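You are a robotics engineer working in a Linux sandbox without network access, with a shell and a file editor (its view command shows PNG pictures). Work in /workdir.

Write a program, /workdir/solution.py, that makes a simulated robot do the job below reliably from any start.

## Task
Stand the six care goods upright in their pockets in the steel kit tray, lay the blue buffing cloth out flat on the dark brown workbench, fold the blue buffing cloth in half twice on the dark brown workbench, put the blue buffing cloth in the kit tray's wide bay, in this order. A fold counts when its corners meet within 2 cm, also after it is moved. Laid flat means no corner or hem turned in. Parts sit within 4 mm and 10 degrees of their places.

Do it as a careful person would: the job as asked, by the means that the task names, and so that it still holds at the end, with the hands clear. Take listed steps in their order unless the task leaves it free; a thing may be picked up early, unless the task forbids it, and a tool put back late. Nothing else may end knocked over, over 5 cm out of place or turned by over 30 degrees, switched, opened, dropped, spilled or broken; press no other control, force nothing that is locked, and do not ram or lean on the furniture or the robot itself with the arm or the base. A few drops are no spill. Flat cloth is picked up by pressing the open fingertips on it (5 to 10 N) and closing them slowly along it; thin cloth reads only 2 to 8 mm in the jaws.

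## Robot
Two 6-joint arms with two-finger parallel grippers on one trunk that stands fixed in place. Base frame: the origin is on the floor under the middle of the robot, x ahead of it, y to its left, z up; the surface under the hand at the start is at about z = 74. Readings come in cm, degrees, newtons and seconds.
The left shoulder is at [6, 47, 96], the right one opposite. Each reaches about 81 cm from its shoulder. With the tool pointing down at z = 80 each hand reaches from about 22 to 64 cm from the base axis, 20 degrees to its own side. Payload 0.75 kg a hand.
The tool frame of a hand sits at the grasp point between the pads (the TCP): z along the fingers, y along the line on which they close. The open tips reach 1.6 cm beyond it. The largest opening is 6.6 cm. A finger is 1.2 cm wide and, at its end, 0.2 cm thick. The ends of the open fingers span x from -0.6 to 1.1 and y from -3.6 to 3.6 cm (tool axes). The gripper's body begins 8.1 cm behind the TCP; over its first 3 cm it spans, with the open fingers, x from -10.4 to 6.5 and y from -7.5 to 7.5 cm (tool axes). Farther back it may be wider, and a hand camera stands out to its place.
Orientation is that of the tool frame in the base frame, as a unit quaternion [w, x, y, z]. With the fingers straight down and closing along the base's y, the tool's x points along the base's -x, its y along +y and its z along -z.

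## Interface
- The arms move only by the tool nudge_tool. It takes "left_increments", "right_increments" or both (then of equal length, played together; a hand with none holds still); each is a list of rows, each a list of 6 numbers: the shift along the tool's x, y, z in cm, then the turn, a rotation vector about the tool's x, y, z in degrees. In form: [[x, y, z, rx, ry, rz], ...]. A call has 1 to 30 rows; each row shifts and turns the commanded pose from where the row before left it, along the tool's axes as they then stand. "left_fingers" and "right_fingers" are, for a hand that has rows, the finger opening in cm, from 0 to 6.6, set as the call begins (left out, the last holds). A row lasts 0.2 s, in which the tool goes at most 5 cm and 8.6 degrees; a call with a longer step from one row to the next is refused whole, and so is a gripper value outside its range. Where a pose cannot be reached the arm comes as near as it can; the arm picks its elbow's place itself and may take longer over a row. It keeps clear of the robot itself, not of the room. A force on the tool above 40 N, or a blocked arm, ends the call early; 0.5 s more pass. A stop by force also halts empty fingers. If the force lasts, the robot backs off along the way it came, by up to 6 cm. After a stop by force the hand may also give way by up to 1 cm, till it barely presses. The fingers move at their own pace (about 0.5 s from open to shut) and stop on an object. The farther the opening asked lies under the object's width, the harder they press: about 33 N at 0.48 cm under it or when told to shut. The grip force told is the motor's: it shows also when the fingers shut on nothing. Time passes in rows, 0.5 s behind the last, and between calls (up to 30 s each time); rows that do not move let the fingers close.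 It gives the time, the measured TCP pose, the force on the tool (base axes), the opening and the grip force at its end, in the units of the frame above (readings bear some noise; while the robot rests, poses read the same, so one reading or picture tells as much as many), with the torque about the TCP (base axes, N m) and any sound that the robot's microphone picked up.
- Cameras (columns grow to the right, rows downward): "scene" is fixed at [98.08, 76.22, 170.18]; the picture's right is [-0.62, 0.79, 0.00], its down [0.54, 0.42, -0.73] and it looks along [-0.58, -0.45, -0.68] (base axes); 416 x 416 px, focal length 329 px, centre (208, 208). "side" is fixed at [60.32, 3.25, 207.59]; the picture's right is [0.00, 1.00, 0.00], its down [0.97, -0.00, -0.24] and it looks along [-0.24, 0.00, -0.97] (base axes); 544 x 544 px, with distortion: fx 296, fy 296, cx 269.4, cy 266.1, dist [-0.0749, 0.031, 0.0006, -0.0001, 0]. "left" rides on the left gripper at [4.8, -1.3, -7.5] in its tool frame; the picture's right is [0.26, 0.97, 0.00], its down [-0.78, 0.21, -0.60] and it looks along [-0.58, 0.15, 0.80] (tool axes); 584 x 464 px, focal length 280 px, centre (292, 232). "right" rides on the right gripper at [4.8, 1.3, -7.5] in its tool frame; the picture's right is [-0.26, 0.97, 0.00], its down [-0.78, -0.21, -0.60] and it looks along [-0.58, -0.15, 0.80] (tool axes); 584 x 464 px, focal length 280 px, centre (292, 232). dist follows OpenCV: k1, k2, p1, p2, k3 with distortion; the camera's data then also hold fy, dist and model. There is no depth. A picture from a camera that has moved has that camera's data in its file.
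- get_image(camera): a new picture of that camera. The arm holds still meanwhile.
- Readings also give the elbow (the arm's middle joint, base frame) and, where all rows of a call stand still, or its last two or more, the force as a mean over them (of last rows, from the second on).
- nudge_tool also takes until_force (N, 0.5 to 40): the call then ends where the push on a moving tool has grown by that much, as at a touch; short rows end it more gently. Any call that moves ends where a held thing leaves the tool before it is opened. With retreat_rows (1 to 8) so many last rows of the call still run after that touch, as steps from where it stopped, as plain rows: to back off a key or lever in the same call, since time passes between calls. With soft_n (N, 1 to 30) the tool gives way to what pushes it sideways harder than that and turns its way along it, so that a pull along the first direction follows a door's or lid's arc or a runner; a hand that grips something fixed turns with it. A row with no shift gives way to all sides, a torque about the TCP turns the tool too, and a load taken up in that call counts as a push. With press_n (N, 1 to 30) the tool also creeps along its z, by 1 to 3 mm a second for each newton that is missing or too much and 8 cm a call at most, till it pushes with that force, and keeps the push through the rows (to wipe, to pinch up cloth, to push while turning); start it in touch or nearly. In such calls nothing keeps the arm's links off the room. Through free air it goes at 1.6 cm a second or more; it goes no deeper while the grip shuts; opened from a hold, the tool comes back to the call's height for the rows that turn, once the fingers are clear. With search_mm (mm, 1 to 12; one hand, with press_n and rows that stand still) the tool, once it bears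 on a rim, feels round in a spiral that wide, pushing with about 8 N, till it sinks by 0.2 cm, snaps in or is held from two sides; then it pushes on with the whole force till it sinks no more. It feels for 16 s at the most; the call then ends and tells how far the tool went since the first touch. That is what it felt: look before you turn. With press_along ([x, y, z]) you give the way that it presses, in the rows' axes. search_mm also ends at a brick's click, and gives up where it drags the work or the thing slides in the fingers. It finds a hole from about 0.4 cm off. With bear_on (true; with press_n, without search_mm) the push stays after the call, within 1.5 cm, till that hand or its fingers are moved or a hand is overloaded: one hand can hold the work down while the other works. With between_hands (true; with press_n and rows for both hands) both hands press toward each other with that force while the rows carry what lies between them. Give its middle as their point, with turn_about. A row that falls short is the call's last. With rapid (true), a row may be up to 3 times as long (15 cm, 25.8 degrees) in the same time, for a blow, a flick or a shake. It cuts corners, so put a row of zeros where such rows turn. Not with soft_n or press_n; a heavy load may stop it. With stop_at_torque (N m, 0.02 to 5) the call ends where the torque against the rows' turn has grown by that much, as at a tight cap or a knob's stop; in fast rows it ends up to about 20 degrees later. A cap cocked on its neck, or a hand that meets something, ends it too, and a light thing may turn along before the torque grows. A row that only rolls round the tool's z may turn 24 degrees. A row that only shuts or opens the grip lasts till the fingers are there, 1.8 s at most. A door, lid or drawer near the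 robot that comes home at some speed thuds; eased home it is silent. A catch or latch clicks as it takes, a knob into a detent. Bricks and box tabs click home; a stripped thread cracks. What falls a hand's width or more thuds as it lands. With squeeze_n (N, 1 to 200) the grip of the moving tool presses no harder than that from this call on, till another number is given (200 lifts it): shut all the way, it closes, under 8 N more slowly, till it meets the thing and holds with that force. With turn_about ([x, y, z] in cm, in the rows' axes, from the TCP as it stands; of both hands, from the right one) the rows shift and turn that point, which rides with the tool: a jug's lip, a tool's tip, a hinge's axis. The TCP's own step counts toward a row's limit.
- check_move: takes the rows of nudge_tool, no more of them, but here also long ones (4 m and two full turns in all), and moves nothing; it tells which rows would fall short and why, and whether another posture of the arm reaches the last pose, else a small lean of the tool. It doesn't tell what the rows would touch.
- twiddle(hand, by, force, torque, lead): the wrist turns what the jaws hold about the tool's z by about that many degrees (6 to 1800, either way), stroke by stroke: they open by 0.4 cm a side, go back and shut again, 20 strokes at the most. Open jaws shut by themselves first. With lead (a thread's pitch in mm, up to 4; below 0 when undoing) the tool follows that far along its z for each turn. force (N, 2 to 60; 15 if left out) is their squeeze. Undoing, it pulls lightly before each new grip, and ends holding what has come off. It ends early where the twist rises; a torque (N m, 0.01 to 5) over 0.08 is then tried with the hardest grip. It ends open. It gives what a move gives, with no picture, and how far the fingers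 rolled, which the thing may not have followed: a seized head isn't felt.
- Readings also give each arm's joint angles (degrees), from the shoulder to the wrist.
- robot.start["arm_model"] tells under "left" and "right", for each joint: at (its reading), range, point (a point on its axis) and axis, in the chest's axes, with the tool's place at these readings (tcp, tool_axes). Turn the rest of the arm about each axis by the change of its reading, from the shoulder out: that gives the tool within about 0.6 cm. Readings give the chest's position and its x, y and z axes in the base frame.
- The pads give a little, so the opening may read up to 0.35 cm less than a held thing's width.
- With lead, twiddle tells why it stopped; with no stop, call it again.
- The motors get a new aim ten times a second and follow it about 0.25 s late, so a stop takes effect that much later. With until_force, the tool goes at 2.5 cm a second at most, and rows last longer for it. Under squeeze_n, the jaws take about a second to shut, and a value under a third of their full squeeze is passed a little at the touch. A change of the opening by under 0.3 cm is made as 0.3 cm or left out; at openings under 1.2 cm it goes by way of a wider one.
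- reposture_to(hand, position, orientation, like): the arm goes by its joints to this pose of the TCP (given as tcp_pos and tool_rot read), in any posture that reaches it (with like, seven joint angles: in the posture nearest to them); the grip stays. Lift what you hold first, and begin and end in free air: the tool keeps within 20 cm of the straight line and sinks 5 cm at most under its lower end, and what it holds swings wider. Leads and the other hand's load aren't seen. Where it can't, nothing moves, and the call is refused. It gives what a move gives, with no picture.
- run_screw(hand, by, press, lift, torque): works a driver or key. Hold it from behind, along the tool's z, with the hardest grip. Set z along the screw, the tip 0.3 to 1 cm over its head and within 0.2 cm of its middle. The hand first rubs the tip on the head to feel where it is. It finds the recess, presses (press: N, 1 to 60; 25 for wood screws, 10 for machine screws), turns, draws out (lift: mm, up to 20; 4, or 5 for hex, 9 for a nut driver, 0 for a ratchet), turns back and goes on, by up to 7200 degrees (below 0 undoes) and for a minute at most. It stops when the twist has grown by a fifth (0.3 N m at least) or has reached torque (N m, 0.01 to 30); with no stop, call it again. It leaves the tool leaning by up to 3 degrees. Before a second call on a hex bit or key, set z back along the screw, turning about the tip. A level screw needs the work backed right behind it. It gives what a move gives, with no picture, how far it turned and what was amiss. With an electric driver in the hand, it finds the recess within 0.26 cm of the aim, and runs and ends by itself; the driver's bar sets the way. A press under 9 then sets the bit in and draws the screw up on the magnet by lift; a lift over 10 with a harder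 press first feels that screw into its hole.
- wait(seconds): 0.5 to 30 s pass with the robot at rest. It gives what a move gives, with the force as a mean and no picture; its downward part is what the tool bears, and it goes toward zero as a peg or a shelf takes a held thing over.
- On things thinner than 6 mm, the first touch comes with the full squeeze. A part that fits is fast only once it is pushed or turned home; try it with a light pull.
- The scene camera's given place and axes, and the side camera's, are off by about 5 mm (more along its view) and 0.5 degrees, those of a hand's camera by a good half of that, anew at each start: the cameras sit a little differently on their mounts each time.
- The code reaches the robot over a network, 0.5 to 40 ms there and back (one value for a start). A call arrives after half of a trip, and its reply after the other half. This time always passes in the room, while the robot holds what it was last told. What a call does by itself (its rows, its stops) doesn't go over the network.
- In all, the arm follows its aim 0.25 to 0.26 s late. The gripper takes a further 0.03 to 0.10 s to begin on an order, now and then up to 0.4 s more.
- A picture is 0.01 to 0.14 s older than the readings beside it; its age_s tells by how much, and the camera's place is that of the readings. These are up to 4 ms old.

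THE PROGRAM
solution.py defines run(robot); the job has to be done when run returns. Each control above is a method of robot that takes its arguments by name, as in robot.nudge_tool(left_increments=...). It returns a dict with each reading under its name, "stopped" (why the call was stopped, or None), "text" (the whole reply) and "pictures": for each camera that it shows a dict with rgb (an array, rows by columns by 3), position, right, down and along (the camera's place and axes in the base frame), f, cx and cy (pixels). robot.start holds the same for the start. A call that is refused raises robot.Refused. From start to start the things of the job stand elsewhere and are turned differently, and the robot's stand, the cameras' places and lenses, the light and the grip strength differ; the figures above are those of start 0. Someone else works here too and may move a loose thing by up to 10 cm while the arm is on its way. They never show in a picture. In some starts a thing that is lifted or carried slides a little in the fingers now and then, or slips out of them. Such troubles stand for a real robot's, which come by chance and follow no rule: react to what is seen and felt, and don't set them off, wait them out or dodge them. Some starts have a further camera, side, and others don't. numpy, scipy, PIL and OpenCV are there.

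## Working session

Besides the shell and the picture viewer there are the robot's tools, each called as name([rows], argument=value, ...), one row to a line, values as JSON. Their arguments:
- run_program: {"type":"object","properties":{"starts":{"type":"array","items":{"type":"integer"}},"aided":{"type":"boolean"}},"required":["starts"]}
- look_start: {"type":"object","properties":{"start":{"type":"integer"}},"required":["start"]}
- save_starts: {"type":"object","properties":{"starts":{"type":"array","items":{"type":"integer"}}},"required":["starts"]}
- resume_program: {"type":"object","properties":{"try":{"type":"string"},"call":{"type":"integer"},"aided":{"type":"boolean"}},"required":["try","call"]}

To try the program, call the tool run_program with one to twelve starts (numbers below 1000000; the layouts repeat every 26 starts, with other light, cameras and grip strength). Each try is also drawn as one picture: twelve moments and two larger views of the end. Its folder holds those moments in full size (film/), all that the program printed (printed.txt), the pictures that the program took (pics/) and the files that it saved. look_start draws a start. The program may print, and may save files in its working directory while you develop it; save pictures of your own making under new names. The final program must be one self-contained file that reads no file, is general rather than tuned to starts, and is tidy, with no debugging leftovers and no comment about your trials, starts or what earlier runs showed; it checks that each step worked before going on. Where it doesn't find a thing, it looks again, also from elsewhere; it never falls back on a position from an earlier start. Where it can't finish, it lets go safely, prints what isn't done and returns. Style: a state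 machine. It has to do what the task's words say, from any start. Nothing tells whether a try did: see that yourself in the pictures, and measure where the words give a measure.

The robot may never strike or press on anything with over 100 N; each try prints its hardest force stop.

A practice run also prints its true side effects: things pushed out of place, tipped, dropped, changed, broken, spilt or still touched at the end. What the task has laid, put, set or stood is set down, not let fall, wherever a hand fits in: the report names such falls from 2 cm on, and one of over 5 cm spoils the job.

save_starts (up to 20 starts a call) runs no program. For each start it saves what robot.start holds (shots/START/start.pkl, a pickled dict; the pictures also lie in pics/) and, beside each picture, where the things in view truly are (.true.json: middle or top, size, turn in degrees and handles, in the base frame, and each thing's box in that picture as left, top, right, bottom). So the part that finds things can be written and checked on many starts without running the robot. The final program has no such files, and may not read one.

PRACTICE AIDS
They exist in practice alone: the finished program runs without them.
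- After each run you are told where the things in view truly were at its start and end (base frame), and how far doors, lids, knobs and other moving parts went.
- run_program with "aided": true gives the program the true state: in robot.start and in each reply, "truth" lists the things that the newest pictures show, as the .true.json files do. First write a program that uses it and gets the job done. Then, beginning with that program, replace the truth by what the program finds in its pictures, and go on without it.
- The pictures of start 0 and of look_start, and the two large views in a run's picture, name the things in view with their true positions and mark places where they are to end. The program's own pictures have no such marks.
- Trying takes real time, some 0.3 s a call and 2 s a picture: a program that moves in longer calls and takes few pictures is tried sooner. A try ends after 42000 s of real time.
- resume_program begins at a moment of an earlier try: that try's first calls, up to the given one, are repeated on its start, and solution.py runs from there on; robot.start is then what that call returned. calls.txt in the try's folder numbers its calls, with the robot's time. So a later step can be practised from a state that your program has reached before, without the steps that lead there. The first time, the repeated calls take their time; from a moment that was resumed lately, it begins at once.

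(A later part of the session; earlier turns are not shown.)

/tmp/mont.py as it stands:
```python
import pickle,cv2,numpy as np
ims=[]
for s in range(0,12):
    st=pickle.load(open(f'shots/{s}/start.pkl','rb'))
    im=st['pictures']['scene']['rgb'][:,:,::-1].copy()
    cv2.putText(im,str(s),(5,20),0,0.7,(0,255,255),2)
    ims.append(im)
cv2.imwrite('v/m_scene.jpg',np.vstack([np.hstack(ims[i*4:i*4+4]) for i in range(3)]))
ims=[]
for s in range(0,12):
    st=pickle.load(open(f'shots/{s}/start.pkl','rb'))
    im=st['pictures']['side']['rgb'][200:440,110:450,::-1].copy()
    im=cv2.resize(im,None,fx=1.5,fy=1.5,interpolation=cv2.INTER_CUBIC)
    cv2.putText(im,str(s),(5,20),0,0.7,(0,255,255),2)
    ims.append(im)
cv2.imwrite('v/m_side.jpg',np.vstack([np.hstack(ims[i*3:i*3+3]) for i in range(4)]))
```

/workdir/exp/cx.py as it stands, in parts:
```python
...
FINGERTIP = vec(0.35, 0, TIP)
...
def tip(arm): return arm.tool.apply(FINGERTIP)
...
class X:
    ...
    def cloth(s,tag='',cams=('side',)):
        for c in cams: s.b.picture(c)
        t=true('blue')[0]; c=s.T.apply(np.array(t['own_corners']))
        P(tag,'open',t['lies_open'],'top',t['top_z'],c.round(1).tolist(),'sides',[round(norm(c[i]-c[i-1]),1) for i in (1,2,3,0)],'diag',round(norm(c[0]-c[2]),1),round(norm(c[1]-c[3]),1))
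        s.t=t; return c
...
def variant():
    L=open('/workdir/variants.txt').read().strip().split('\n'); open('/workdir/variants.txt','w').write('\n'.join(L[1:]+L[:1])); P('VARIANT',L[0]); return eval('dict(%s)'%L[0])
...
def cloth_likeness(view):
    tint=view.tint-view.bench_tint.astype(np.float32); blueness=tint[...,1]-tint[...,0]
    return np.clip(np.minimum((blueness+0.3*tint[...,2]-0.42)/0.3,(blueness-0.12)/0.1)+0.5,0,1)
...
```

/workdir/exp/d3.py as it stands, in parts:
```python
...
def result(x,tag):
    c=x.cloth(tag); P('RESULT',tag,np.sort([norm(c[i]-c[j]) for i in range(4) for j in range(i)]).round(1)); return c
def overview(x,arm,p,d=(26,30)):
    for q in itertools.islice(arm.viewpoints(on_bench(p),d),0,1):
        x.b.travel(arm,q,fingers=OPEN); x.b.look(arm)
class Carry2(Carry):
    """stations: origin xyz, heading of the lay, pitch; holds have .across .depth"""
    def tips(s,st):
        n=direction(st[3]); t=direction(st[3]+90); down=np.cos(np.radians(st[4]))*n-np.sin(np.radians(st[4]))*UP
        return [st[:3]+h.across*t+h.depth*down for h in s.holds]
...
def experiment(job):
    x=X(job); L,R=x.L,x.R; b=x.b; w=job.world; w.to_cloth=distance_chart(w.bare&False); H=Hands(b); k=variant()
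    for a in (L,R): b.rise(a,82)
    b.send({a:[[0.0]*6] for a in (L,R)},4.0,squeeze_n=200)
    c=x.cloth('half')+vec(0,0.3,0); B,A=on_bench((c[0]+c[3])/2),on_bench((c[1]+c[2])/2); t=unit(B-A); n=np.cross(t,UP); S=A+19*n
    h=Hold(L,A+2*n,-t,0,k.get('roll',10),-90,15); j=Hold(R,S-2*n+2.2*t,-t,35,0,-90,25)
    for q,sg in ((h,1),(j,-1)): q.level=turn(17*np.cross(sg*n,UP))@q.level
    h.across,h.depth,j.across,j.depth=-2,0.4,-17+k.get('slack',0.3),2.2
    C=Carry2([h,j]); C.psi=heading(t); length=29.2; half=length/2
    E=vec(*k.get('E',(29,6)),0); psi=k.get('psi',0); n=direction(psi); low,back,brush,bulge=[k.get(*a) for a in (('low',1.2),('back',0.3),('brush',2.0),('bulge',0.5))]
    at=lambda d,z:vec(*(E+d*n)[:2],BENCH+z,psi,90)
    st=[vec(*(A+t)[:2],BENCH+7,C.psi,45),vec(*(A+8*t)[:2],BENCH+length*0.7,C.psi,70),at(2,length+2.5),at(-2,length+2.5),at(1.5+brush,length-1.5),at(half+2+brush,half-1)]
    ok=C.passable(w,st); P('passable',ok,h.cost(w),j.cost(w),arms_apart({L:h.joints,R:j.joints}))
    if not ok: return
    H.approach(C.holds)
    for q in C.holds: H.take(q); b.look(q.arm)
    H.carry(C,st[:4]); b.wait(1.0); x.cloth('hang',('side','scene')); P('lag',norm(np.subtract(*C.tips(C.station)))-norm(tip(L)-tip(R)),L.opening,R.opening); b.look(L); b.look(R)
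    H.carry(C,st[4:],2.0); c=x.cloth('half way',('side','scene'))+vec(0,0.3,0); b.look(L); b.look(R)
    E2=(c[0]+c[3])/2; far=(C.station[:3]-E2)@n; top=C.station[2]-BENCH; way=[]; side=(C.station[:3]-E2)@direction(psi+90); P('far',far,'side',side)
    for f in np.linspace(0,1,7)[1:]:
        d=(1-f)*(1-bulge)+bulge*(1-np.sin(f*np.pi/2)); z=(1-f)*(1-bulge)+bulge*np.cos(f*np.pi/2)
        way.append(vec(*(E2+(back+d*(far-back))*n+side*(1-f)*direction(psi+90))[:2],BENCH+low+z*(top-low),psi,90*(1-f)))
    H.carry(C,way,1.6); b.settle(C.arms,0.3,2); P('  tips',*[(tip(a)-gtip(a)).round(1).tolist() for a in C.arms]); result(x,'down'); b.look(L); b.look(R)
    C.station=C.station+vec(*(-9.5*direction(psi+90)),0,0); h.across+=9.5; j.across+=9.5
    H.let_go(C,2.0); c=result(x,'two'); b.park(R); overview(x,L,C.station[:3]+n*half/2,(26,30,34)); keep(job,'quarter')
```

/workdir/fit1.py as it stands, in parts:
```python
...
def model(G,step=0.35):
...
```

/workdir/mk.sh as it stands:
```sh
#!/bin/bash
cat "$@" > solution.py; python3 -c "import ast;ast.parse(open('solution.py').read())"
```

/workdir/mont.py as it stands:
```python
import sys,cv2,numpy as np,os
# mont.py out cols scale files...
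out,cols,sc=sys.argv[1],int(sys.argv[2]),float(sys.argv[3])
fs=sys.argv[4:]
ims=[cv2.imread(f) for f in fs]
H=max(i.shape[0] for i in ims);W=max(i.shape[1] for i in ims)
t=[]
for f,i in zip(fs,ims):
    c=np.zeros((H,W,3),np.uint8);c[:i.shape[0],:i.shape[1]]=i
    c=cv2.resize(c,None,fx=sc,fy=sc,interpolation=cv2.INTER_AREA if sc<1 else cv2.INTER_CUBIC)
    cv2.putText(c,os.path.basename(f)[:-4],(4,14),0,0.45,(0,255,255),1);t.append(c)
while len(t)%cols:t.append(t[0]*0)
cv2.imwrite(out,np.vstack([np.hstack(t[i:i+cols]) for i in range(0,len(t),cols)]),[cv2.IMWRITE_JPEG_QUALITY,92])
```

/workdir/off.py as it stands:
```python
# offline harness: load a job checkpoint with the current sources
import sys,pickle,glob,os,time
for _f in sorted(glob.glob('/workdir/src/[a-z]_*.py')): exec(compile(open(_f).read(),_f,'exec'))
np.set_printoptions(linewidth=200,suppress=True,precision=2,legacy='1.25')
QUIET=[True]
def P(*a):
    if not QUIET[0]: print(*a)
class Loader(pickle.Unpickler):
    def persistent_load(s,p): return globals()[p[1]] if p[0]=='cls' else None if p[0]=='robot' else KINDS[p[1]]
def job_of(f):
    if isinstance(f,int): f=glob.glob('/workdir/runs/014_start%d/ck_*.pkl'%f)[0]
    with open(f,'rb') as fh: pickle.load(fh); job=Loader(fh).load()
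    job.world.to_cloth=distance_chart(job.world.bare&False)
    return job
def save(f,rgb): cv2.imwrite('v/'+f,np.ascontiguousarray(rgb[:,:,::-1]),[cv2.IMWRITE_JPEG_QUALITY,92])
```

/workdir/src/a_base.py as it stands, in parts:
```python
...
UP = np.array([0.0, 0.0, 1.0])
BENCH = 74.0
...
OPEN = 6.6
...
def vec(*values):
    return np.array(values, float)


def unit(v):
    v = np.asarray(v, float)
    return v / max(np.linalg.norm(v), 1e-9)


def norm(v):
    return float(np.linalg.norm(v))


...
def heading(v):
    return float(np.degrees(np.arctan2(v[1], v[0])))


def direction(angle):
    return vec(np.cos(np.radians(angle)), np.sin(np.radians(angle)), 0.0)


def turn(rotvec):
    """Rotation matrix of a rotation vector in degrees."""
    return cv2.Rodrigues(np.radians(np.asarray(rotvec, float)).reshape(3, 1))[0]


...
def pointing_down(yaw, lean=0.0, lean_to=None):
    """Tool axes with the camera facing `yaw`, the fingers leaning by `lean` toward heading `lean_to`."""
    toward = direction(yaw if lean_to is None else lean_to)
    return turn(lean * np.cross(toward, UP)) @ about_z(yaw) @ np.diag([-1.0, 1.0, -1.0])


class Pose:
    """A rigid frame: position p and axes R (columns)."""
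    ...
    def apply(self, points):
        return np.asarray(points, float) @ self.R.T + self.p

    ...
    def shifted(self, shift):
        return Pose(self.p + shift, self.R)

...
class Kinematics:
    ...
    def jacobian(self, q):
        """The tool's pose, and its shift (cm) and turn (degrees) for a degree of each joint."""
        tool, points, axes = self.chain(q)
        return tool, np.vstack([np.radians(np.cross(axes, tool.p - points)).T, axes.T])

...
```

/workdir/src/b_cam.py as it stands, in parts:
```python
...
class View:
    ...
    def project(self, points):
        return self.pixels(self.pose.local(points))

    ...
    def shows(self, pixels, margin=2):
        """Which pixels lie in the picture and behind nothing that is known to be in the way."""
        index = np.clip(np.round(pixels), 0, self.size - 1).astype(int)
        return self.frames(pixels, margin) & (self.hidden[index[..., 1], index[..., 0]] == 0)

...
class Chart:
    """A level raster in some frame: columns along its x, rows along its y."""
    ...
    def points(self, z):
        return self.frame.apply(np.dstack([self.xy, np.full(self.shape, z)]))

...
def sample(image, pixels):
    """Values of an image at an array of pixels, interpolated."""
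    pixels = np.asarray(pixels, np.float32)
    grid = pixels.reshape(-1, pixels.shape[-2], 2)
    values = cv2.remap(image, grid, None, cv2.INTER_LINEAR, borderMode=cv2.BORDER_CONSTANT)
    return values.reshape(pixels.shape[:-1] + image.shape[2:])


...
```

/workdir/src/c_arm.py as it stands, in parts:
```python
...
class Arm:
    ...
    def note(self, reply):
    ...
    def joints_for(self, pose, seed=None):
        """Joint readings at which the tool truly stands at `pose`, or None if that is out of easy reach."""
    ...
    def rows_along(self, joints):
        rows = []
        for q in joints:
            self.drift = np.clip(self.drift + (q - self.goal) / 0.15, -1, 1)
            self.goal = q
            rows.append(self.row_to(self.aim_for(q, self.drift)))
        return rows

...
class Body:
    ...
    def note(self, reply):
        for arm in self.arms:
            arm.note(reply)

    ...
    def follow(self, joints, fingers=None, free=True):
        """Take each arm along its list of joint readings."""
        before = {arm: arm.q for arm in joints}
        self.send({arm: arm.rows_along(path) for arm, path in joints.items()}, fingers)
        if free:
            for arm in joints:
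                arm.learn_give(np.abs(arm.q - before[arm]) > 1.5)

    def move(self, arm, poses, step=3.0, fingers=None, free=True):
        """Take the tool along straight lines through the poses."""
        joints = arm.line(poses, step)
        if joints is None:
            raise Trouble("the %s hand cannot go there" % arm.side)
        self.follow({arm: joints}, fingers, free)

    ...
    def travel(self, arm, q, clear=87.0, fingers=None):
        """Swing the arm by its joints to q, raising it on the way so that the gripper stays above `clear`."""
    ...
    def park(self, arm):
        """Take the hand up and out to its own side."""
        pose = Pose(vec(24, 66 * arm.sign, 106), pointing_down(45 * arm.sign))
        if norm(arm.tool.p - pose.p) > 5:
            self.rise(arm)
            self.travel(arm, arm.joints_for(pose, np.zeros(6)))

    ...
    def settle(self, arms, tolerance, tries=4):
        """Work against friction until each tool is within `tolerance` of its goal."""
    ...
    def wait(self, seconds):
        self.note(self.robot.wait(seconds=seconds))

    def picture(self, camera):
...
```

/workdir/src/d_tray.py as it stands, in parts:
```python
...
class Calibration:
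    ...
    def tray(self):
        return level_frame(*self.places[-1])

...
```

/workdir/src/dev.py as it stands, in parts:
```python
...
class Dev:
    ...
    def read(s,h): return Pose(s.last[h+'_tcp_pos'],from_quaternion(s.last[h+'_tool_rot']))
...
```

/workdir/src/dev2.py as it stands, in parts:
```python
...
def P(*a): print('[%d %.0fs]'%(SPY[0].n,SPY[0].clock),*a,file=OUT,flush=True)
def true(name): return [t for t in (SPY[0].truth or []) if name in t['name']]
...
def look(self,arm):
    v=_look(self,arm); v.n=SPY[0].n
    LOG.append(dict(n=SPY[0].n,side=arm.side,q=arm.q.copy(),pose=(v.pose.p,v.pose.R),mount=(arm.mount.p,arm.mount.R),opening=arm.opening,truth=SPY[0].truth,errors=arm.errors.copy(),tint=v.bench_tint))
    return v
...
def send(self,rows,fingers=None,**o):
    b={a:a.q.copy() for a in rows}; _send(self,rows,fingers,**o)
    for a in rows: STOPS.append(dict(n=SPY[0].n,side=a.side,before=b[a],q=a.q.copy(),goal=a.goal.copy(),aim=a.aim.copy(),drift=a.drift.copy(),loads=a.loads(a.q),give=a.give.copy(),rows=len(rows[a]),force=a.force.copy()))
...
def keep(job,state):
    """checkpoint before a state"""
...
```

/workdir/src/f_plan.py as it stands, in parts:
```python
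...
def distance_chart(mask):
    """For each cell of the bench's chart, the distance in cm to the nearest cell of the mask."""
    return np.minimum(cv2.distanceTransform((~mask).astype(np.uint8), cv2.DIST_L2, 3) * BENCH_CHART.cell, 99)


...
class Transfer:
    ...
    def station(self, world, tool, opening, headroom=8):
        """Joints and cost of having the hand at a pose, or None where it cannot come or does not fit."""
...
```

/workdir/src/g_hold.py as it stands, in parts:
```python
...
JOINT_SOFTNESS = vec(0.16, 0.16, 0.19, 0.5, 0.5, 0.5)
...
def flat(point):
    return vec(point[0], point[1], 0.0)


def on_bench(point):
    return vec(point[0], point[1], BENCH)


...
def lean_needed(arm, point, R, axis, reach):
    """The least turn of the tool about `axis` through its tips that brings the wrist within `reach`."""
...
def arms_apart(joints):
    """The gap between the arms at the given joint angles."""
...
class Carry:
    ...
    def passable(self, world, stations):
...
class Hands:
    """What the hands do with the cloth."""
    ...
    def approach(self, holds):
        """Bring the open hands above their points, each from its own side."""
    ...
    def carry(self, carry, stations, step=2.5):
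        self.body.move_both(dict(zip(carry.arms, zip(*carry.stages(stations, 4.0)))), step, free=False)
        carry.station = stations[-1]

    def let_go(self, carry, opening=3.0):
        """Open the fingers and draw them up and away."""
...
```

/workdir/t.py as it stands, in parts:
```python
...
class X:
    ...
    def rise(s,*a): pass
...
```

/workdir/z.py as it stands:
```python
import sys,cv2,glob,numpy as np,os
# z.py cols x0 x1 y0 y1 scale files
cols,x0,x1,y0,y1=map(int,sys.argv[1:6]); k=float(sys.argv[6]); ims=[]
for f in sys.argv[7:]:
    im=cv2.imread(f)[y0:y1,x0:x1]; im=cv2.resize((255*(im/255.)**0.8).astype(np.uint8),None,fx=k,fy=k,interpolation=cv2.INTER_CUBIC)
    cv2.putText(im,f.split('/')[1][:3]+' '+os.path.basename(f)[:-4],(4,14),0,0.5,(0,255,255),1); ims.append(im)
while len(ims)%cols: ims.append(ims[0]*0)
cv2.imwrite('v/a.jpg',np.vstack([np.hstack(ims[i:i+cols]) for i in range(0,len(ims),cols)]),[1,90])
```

```bash
cd /workdir
cat > exp/d5.py <<'EOF'
np.set_printoptions(legacy='1.25')
BASE='/workdir/runs/035_start1/ck_349.pkl'; CALL=349
def bound_corner(view,guess,a,b,r=4.0):
    ch=Chart(guess[:2]-r,guess[:2]+r,0.08); px=view.project(ch.points(BENCH+0.2))
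    m=cv2.morphologyEx(((sample(cloth_likeness(view),px)>0.5)&view.shows(px)).astype(np.uint8),cv2.MORPH_OPEN,np.ones((3,3),np.uint8))
    pts=ch.xy[m>0]; return on_bench((pts@a[:2]).max()*a+(pts@b[:2]).max()*b)
def squeeze(x,arm,K,a,b_,D=2.4,o=6.6,F=5,adv=0.0,tilt=0,facing=0,steps=(0.0,),n=6,sq=200):
    b=x.b; d=unit(a+b_); R=turn(tilt*np.cross(UP,d))@pointing_down(heading(d)+facing)
    edge=vec(0.5*np.sign(-R[2,0])*min(1.0,abs(R[2,0])/0.15),0,0)
    tool=lambda s:Pose(K-s*d-R@(FINGERTIP+edge)+0.2*UP,R); q0=arm.joints_for(tool(D),np.zeros(6))
    def pressing(s):
        q=arm.joints_for(tool(s),q0); return q-0.46*F*JOINT_SOFTNESS*((UP+0.7*(s>D)*d)@arm.model.jacobian(q)[1][:3])
    back=-2.0 if facing==0 else 6.0
    b.rise(arm,79); b.travel(arm,arm.joints_for(tool(-back if facing==0 else back).shifted(7*UP),q0),78,OPEN)
    K2=bound_corner(b.look(arm),K,a,b_); log=[(K2-K).round(1).tolist()[:2]]; K=K2
    b.move(arm,[tool(D).shifted(3*UP),tool(D).shifted(0.9*UP)],2.0,fingers=o); b.settle([arm],0.2)
    b.follow({arm:list(np.linspace(arm.goal,pressing(D),5)[1:])},free=False); note=lambda:log.append(((arm.tool.p-tool(D).p)@np.column_stack([d,np.cross(UP,d),UP])).round(1).tolist()+[round(arm.force[2]),arm.opening]); note(); b.look(arm)
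    before=o
    for s in steps:
        b.send({arm:arm.rows_along([pressing(D+adv*(1-v/o)) for v in np.linspace(before,s,max(2,int(n*(before-s)/o)+1))[1:]])},s,squeeze_n=sq); before=s; note()
    b.look(arm)
    b.move(arm,[tool(D+adv).shifted(1.5*UP),tool(D+adv+0.5).shifted(5*UP)],1.2,free=False,fingers=0.0); b.look(arm)
    b.picture('side'); c=x.T.apply(np.array(true('blue')[0]['own_corners'])); near=c[np.argsort(np.linalg.norm(c-K,axis=1))[:2]] if 0 else c[[1,2]]
    log.append((arm.opening,arm.grip)); log.append(((near-tip(arm))@np.column_stack([d,np.cross(UP,d),UP])).round(1).tolist())
    b.move(arm,[tool(D).shifted(0.7*UP)],1.2,free=False); b.send({arm:[[0.0]*6]},4.0,squeeze_n=200); b.move(arm,[tool(D).shifted(6*UP)],2.0,free=False)
    return log
def experiment(job):
    x=X(job); L,R=x.L,x.R; b=x.b; b.park(R); V=variant()
    for i,k in enumerate(V['t']):
        b.picture('side'); x.t=true('blue')[0]; c=x.T.apply(np.array(x.t['own_corners'])); A,B=(c[1]+c[2])/2,(c[0]+c[3])/2; t=unit(flat(B-A)); u=np.cross(UP,t)
        P(c.round(1).tolist()); k=dict(V.get('all',{}),**k)
        try: P('TRIAL',k,squeeze(x,L,on_bench(A),-t,u,**k))
        except Slip: P('slip',k); b.send({L:[[0.0]*6]},3.0); b.rise(L,80)
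    x.cloth('end')
EOF
echo "all=dict(facing=180),t=[dict(),dict(adv=1.5),dict(D=3.0,adv=0.5,steps=(5,3.5,2,0)),dict(adv=1.0,tilt=20,F=8)]" > variants.txt && ./mk.sh src/[a-h]_*.py src/dev2.py exp/cx.py exp/d5.py
```

```text
(no output)
```

resume_program(try="035_start1", call=349, aided=true)

```text
start 1: the program ran to its end; ended at 527 s after 62 calls; force stops 0; side effects: none; picture: runs/050_start1/film.png
truly, at the start (base frame, cm): steel kit tray middle [37.1, 32.0, 75.4], turned -91.0 degrees; polish bottle middle [59.5, 35.2, 78.4], turned -171.0 degrees; wax jar middle [62.9, 8.6, 76.0], turned -174.0 degrees; buffing bar middle [72.6, 32.4, 77.1], turned -46.0 degrees; buffing bar middle [60.2, 19.6, 77.1], turned 83.0 degrees; scouring block middle [75.7, 38.5, 76.3], turned 22.0 degrees; hand brush middle [60.2, 27.6, 76.5], turned -128.0 degrees; blue buffing cloth middle [47.2, -7.3, 76.7], its own corners [[48.4, -13.6, 74.2], [57.3, -13.3, 74.1], [50.3, -12.5, 79.3], [38.9, 1.7, 74.1]], 17% lying open; dark brown workbench top [60.0, -30.5, 74.0], turned -90.0 degrees; kit tray's wide bay top [37.0, 28.5, 74.4], turned -91.0 degrees
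truly, at the end (base frame, cm): steel kit tray middle [37.2, 31.9, 75.4], turned -92.0 degrees; polish bottle middle [28.0, 41.8, 78.8], turned -169.0 degrees; wax jar middle [33.4, 41.6, 76.4], turned -125.0 degrees; buffing bar middle [38.8, 43.3, 77.5], turned -92.0 degrees; buffing bar middle [38.7, 39.5, 77.5], turned 89.0 degrees; scouring block middle [42.9, 41.4, 76.7], turned 88.0 degrees; hand brush middle [47.3, 41.2, 76.9], turned -92.0 degrees; blue buffing cloth middle [42.0, -8.6, 74.6], its own corners [[58.9, -7.8, 74.5], [35.3, 4.3, 75.0], [34.5, 6.3, 75.6], [57.3, -6.3, 74.2]], 45% lying open; dark brown workbench top [60.0, -30.5, 74.0], turned -90.0 degrees; kit tray's wide bay top [37.1, 28.4, 74.4], turned -92.0 degrees
```

```bash
cd /workdir && tail -n +4 runs/050_start1/out.txt | cut -c1-330; python3 z.py 4 110 470 20 340 1.1 $(ls runs/050_start1/pics/*_left.png | sort -t/ -k4 -V | tail -16)
```

```text
[352 476s] [[59.6, -9.8, 74.3], [34.1, 5.3, 74.8], [32.9, 4.0, 74.6], [58.8, -9.1, 74.3]]
[365 491s] TRIAL {'facing': 180} [[0.1, 1.0], [0.4, 0.2, -0.2, 7, 6.58], [0.4, -0.2, -0.2, 8, 0.15], (0.15, 30.3), [[-0.0, -0.2, 1.4], [0.1, -0.2, 1.9]]]
[366 491s] [[59.7, -9.8, 74.3], [34.9, 5.7, 74.7], [34.0, 5.1, 74.9], [58.8, -9.1, 74.3]]
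[379 502s] TRIAL {'facing': 180, 'adv': 1.5} [[0.1, 0.8], [0.3, 0.1, -0.1, 5, 6.55], [-1.5, 0.1, -0.2, 1, 0.2], (0.2, 30.5), [[0.7, -0.2, 0.2], [0.2, -0.4, 2.6]]]
[380 502s] [[59.4, -9.1, 74.3], [35.0, 5.5, 74.1], [34.0, 5.0, 76.0], [58.6, -8.5, 74.3]]
[396 516s] TRIAL {'facing': 180, 'D': 3.0, 'adv': 0.5, 'steps': (5, 3.5, 2, 0)} [[-0.1, 0.4], [0.2, 0.0, -0.0, 7, 6.59], [-0.3, 0.0, -0.0, 3, 4.98], [-0.4, -0.0, -0.0, 4, 3.51], [-0.5, 0.0, 0.0, 3, 1.99], [-0.7, 0.0, 0.0, 3, 0.35], (0.34, 11.6), [[0.6, -0.3, -0.2], [2.3, -1.0, 1.0]]]
[397 516s] [[59.3, -8.9, 74.3], [34.4, 4.1, 74.1], [34.9, 5.7, 75.0], [58.3, -8.1, 74.3]]
[410 527s] TRIAL {'facing': 180, 'adv': 1.0, 'tilt': 20, 'F': 8} [[1.2, -0.8], [0.2, -0.1, 0.1, 12, 6.59], [-1.3, 0.1, 0.1, 6, 0.78], (0.42, 29.3), [[2.8, 0.1, 0.4], [5.0, 0.7, 0.5]]]
[411 527s] end open 0.45 top 78.0 [[58.5, -8.1, 74.5], [34.9, 4.0, 75.0], [34.1, 6.0, 75.6], [56.9, -6.6, 74.2]] sides [26.5, 2.2, 26.1, 2.2] diag 28.2 24.4
[411 527s] real 227.642760515213
```

View /workdir/v/a.jpg

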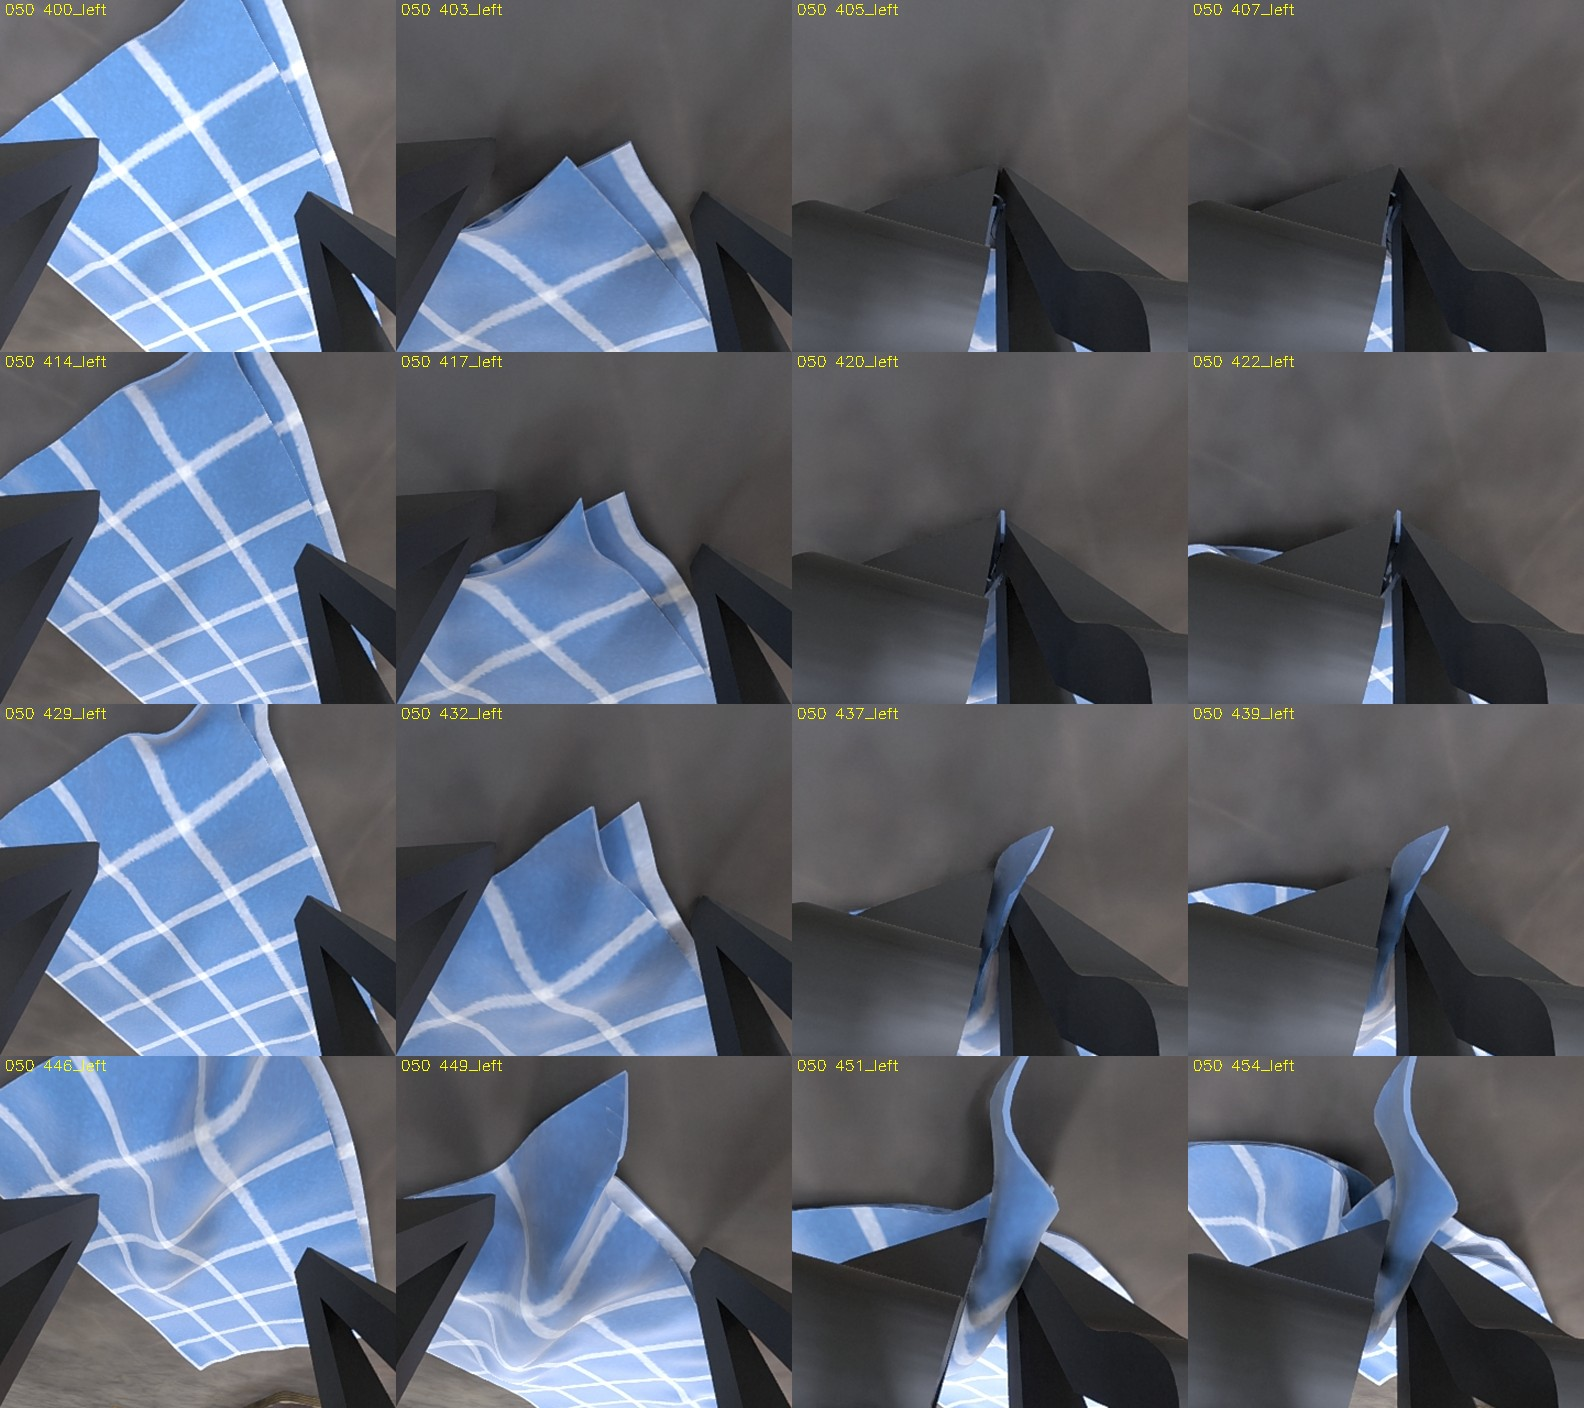

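```bash
cd /workdir
cat > exp/d6.py <<'EOF'
class Hold2(Hold):
    def __init__(s,arm,point,yaw,level,tilt=0,spread=4.0,force=8,travel=0.0,toward=None,top=0.0):
        s.arm,s.point,s.spread,s.force,s.travel,s.level,s.askew=arm,on_bench(point)+top*UP,spread,force,travel,level,0
        s.upright=pointing_down(yaw); ahead=direction(yaw); s.outward=toward if toward is not None else ahead
        axis=np.cross(ahead*np.sign(ahead@(s.point-arm.shoulder)),UP)
        s.lean=max(tilt,lean_needed(arm,s.point,s.upright,axis,58.0)); s.R=turn(s.lean*axis)@s.upright
        s.lands=s.ends=0; s.joints=arm.joints_for(s.tool(0),np.zeros(6))
    def tool(s,at=0,opening=0):
        edge=vec(0.5*np.sign(-s.R[2,0])*min(1.0,abs(s.R[2,0])/0.15),0,0)
        return Pose(s.point+at*s.outward-s.R@(FINGERTIP+edge)+0.2*UP,s.R)
    def pressing(s,at=0):
        q=s.arm.joints_for(s.tool(at),s.joints); return q-0.46*s.force*JOINT_SOFTNESS*(UP@s.arm.model.jacobian(q)[1][:3])
def take2(b,h,steps):
    arm=h.arm; b.move(arm,[h.tool().shifted(0.9*UP)],2.0,h.spread); b.settle([arm],0.2)
    b.follow({arm:list(np.linspace(arm.goal,h.pressing(),5)[1:])},free=False); P('  pressed',arm.side,(arm.tool.p-h.tool().p).round(1).tolist(),arm.force[2]); b.look(arm); before=h.spread
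    for s in steps:
        b.follow({arm:[h.pressing(h.travel*(1-v/h.spread)) for v in np.linspace(before,s,max(2,int(before-s)+1))[1:]]},s,free=False); before=s
    P('  shut',(arm.tool.p-h.tool().p).round(1).tolist(),arm.opening,arm.grip)
    b.move(arm,[h.tool(h.travel).shifted(2*UP)],1.0,0.0,free=False); P('  lifted',arm.opening,arm.grip)
def holds(w,L,R,A,S,t,n,D):
    d=unit(-t-n); lv=lambda sg,f:turn(17*np.cross(sg*n,UP))@pointing_down(heading(-t)+f)
    hs=[(c,h) for f in (0,180) for ti in (0,15,25) for h in [Hold2(L,A-D*d,heading(d)+f,lv(1,-90),ti,6.6,5)] for c in [h.cost(w)] if c<1e9]
    js=[(c,h) for y in range(0,360,20) for ti in (0,15,25) for h in [Hold2(R,S-2*n+2.2*t,heading(t)+y,lv(-1,-90),ti)] for c in [h.cost(w)] if c<1e9]
    return sorted([(a+g+max(4-ap,0),i,k,h,j) for i,(a,h) in enumerate(hs) for k,(g,j) in enumerate(js) for ap in [arms_apart({L:h.joints,R:j.joints})] if ap>2])
def experiment(job):
    x=X(job); L,R=x.L,x.R; b=x.b; w=job.world; w.to_cloth=distance_chart(w.bare&False); H=Hands(b); k=variant()
    for a in (L,R): b.rise(a,82)
    b.send({a:[[0.0]*6] for a in (L,R)},OPEN,squeeze_n=200)
    c=x.cloth('half')+vec(0,0.3,0); B,A=on_bench((c[0]+c[3])/2),on_bench((c[1]+c[2])/2); t=unit(B-A); n=np.cross(t,UP); S=A+19*n; D=k.get('D',1.6)
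    A=A+vec(0,0.2,0)
    for cost,_,_,h,j in holds(w,L,R,A,S,t,n,D):
        h.across,h.depth,j.across,j.depth=-1.2,1.2,-17+k.get('slack',0.5),2.2
        C=Carry2([h,j]); C.psi=heading(t); length=29.2; half=length/2
        E=vec(*k.get('E',(29,6)),0); psi=k.get('psi',0); nn=direction(psi); low,back,brush,bulge=[k.get(*a) for a in (('low',1.2),('back',0.0),('brush',2.0),('bulge',0.5))]
        at=lambda d,z:vec(*(E+d*nn)[:2],BENCH+z,psi,90)
        st=[vec(*(A+t)[:2],BENCH+7,C.psi,45),vec(*(A+8*t)[:2],BENCH+length*0.7,C.psi,70),at(2,length+2.5),at(-2,length+2.5),at(1.5+brush,length-1.5),at(half+2+brush,half-1)]
        ok=C.passable(w,st); P('passable',ok,round(cost,1),h.lean,j.lean,h.joints.round(),j.joints.round())
        if ok: break
    if OFF: return
    n=nn; H.approach(C.holds)
    take2(b,h,(0.0,)); b.look(L); take2(b,j,(3,2,0))
    H.carry(C,st[:4]); b.wait(1.0); x.cloth('hang',('side','scene')); P('lag',norm(np.subtract(*C.tips(C.station)))-norm(tip(L)-tip(R)),L.opening,R.opening)
    H.carry(C,st[4:],2.0); c=x.cloth('half way',('side','scene'))+vec(0,0.3,0); b.look(L); b.look(R)
    E2=(c[0]+c[3])/2; far=(C.station[:3]-E2)@n; top=C.station[2]-BENCH; way=[]; side=(C.station[:3]-E2)@direction(psi+90); P('far',far,'side',side)
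    for f in np.linspace(0,1,7)[1:]:
        d=(1-f)*(1-bulge)+bulge*(1-np.sin(f*np.pi/2)); z=(1-f)*(1-bulge)+bulge*np.cos(f*np.pi/2)
        way.append(vec(*(E2+(back+d*(far-back))*n+side*(1-f)*direction(psi+90))[:2],BENCH+low+z*(top-low),psi,90*(1-f)))
    H.carry(C,way,1.6); b.settle(C.arms,0.3,2); P('  tips',*[tip(a).round(1).tolist() for a in C.arms]); result(x,'down'); b.look(L)
    C.station=C.station+vec(*(-9.5*direction(psi+90)),0,0); h.across+=9.5; j.across+=9.5
    H.let_go(C,3.0); c=result(x,'two'); b.park(R); overview(x,L,C.station[:3]+n*half/2,(26,30,34)); keep(job,'quarter')
OFF=False
EOF
cat > t.py <<'EOF'
exec(open('off.py').read()); QUIET[0]=False
job=job_of('runs/035_start1/ck_349.pkl'); w=job.world; L,R=job.left,job.right
class X:
    def __init__(s,job): s.L,s.R,s.b=job.left,job.right,s
    def rise(s,*a): pass
    def send(s,*a,**k): pass
    def cloth(s,*a): return np.array([[59.6, -9.8, 74.3], [34.1, 5.3, 74.8], [32.9, 4.0, 74.6], [58.8, -9.1, 74.3]])
variant=lambda:{}
exec(open('exp/d3.py').read()); exec(open('exp/d6.py').read()); OFF=True
experiment(job)
EOF
python3 t.py | tail -8; echo "low=1.2" > variants.txt;  ./mk.sh src/[a-h]_*.py src/dev2.py exp/cx.py exp/d3.py exp/d6.py
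```

```text
   no joints left [34.93  3.91 81.58] [50.08 38.97 81.29 18.08 54.02 99.46]
passable False 3.9 25 0 [ 54.  38.  99.  21.  20. -40.] [ 60.  35. 101.  -5.  46.  69.]
   no joints left [34.93  3.91 81.58] [50.08 38.97 81.29 18.08 54.02 99.46]
passable False 4.4 25 25 [ 54.  38.  99.  21.  20. -40.] [ 49.  32. 113.  40.  32.  81.]
passable True 4.4 0 25 [ 57.  47.  76.  -2.  56. 162.] [ 52.  29. 119.  47.  21.  95.]
```

```bash
cd /workdir && ls && wc -l src/*.py exp/*.py && cat variants.txt && cat mk.sh && cat show.sh
```

```text
an.py
bak
ck
exp
fit1.pkl
fit1.py
fit2.pkl
fit2.py
fit3.py
fit4.py
lay.py
mk.sh
mkstate.py
mont.py
off.py
pdiag.py
pics
plan_test.py
runs
shots
show.sh
sidecrop.py
sm.sh
solution.py
src
start0
t.py
t1.py
v
variants.txt
z.py
   181 src/a_base.py
   192 src/b_cam.py
   367 src/c_arm.py
   289 src/d_tray.py
    36 src/dev.py
    86 src/dev2.py
   224 src/e_goods.py
   315 src/f_plan.py
   219 src/g_hold.py
   382 src/h_job.py
    19 exp/c1.py
    10 exp/c2.py
    25 exp/c3.py
    50 exp/c4.py
    24 exp/c5.py
    84 exp/c6.py
    60 exp/c7.py
    38 exp/c8.py
    62 exp/c9.py
   178 exp/cx.py
    25 exp/d1.py
    55 exp/d2.py
    45 exp/d3.py
    18 exp/d4.py
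    34 exp/d5.py
    51 exp/d6.py
    31 exp/e2.py
    29 exp/e3.py
    34 exp/e4.py
    22 exp/e5.py
    49 exp/e6.py
     1 exp/g1.py
    20 exp/k1.py
  3255 total
low=1.2
#!/bin/bash
cat "$@" > solution.py; python3 -c "import ast;ast.parse(open('solution.py').read())"
#!/bin/bash
# show.sh cols scale run... : logs + hand pictures
c=$1; s=$2; shift; shift; fs=""
for r in "$@"; do d=$(ls -d runs/${r}_start*); tail -n +3 $d/out.txt | sed 's/ sides.*//' | grep -v '^\[.*\] real' | cut -c1-200; fs="$fs $(ls $d/pics/*_left.png $d/pics/*_right.png 2>/dev/null | sort -t/ -k4 -V | tail -${N:-99})"; done
python3 mont.py v/a.jpg $c $s $fs
```

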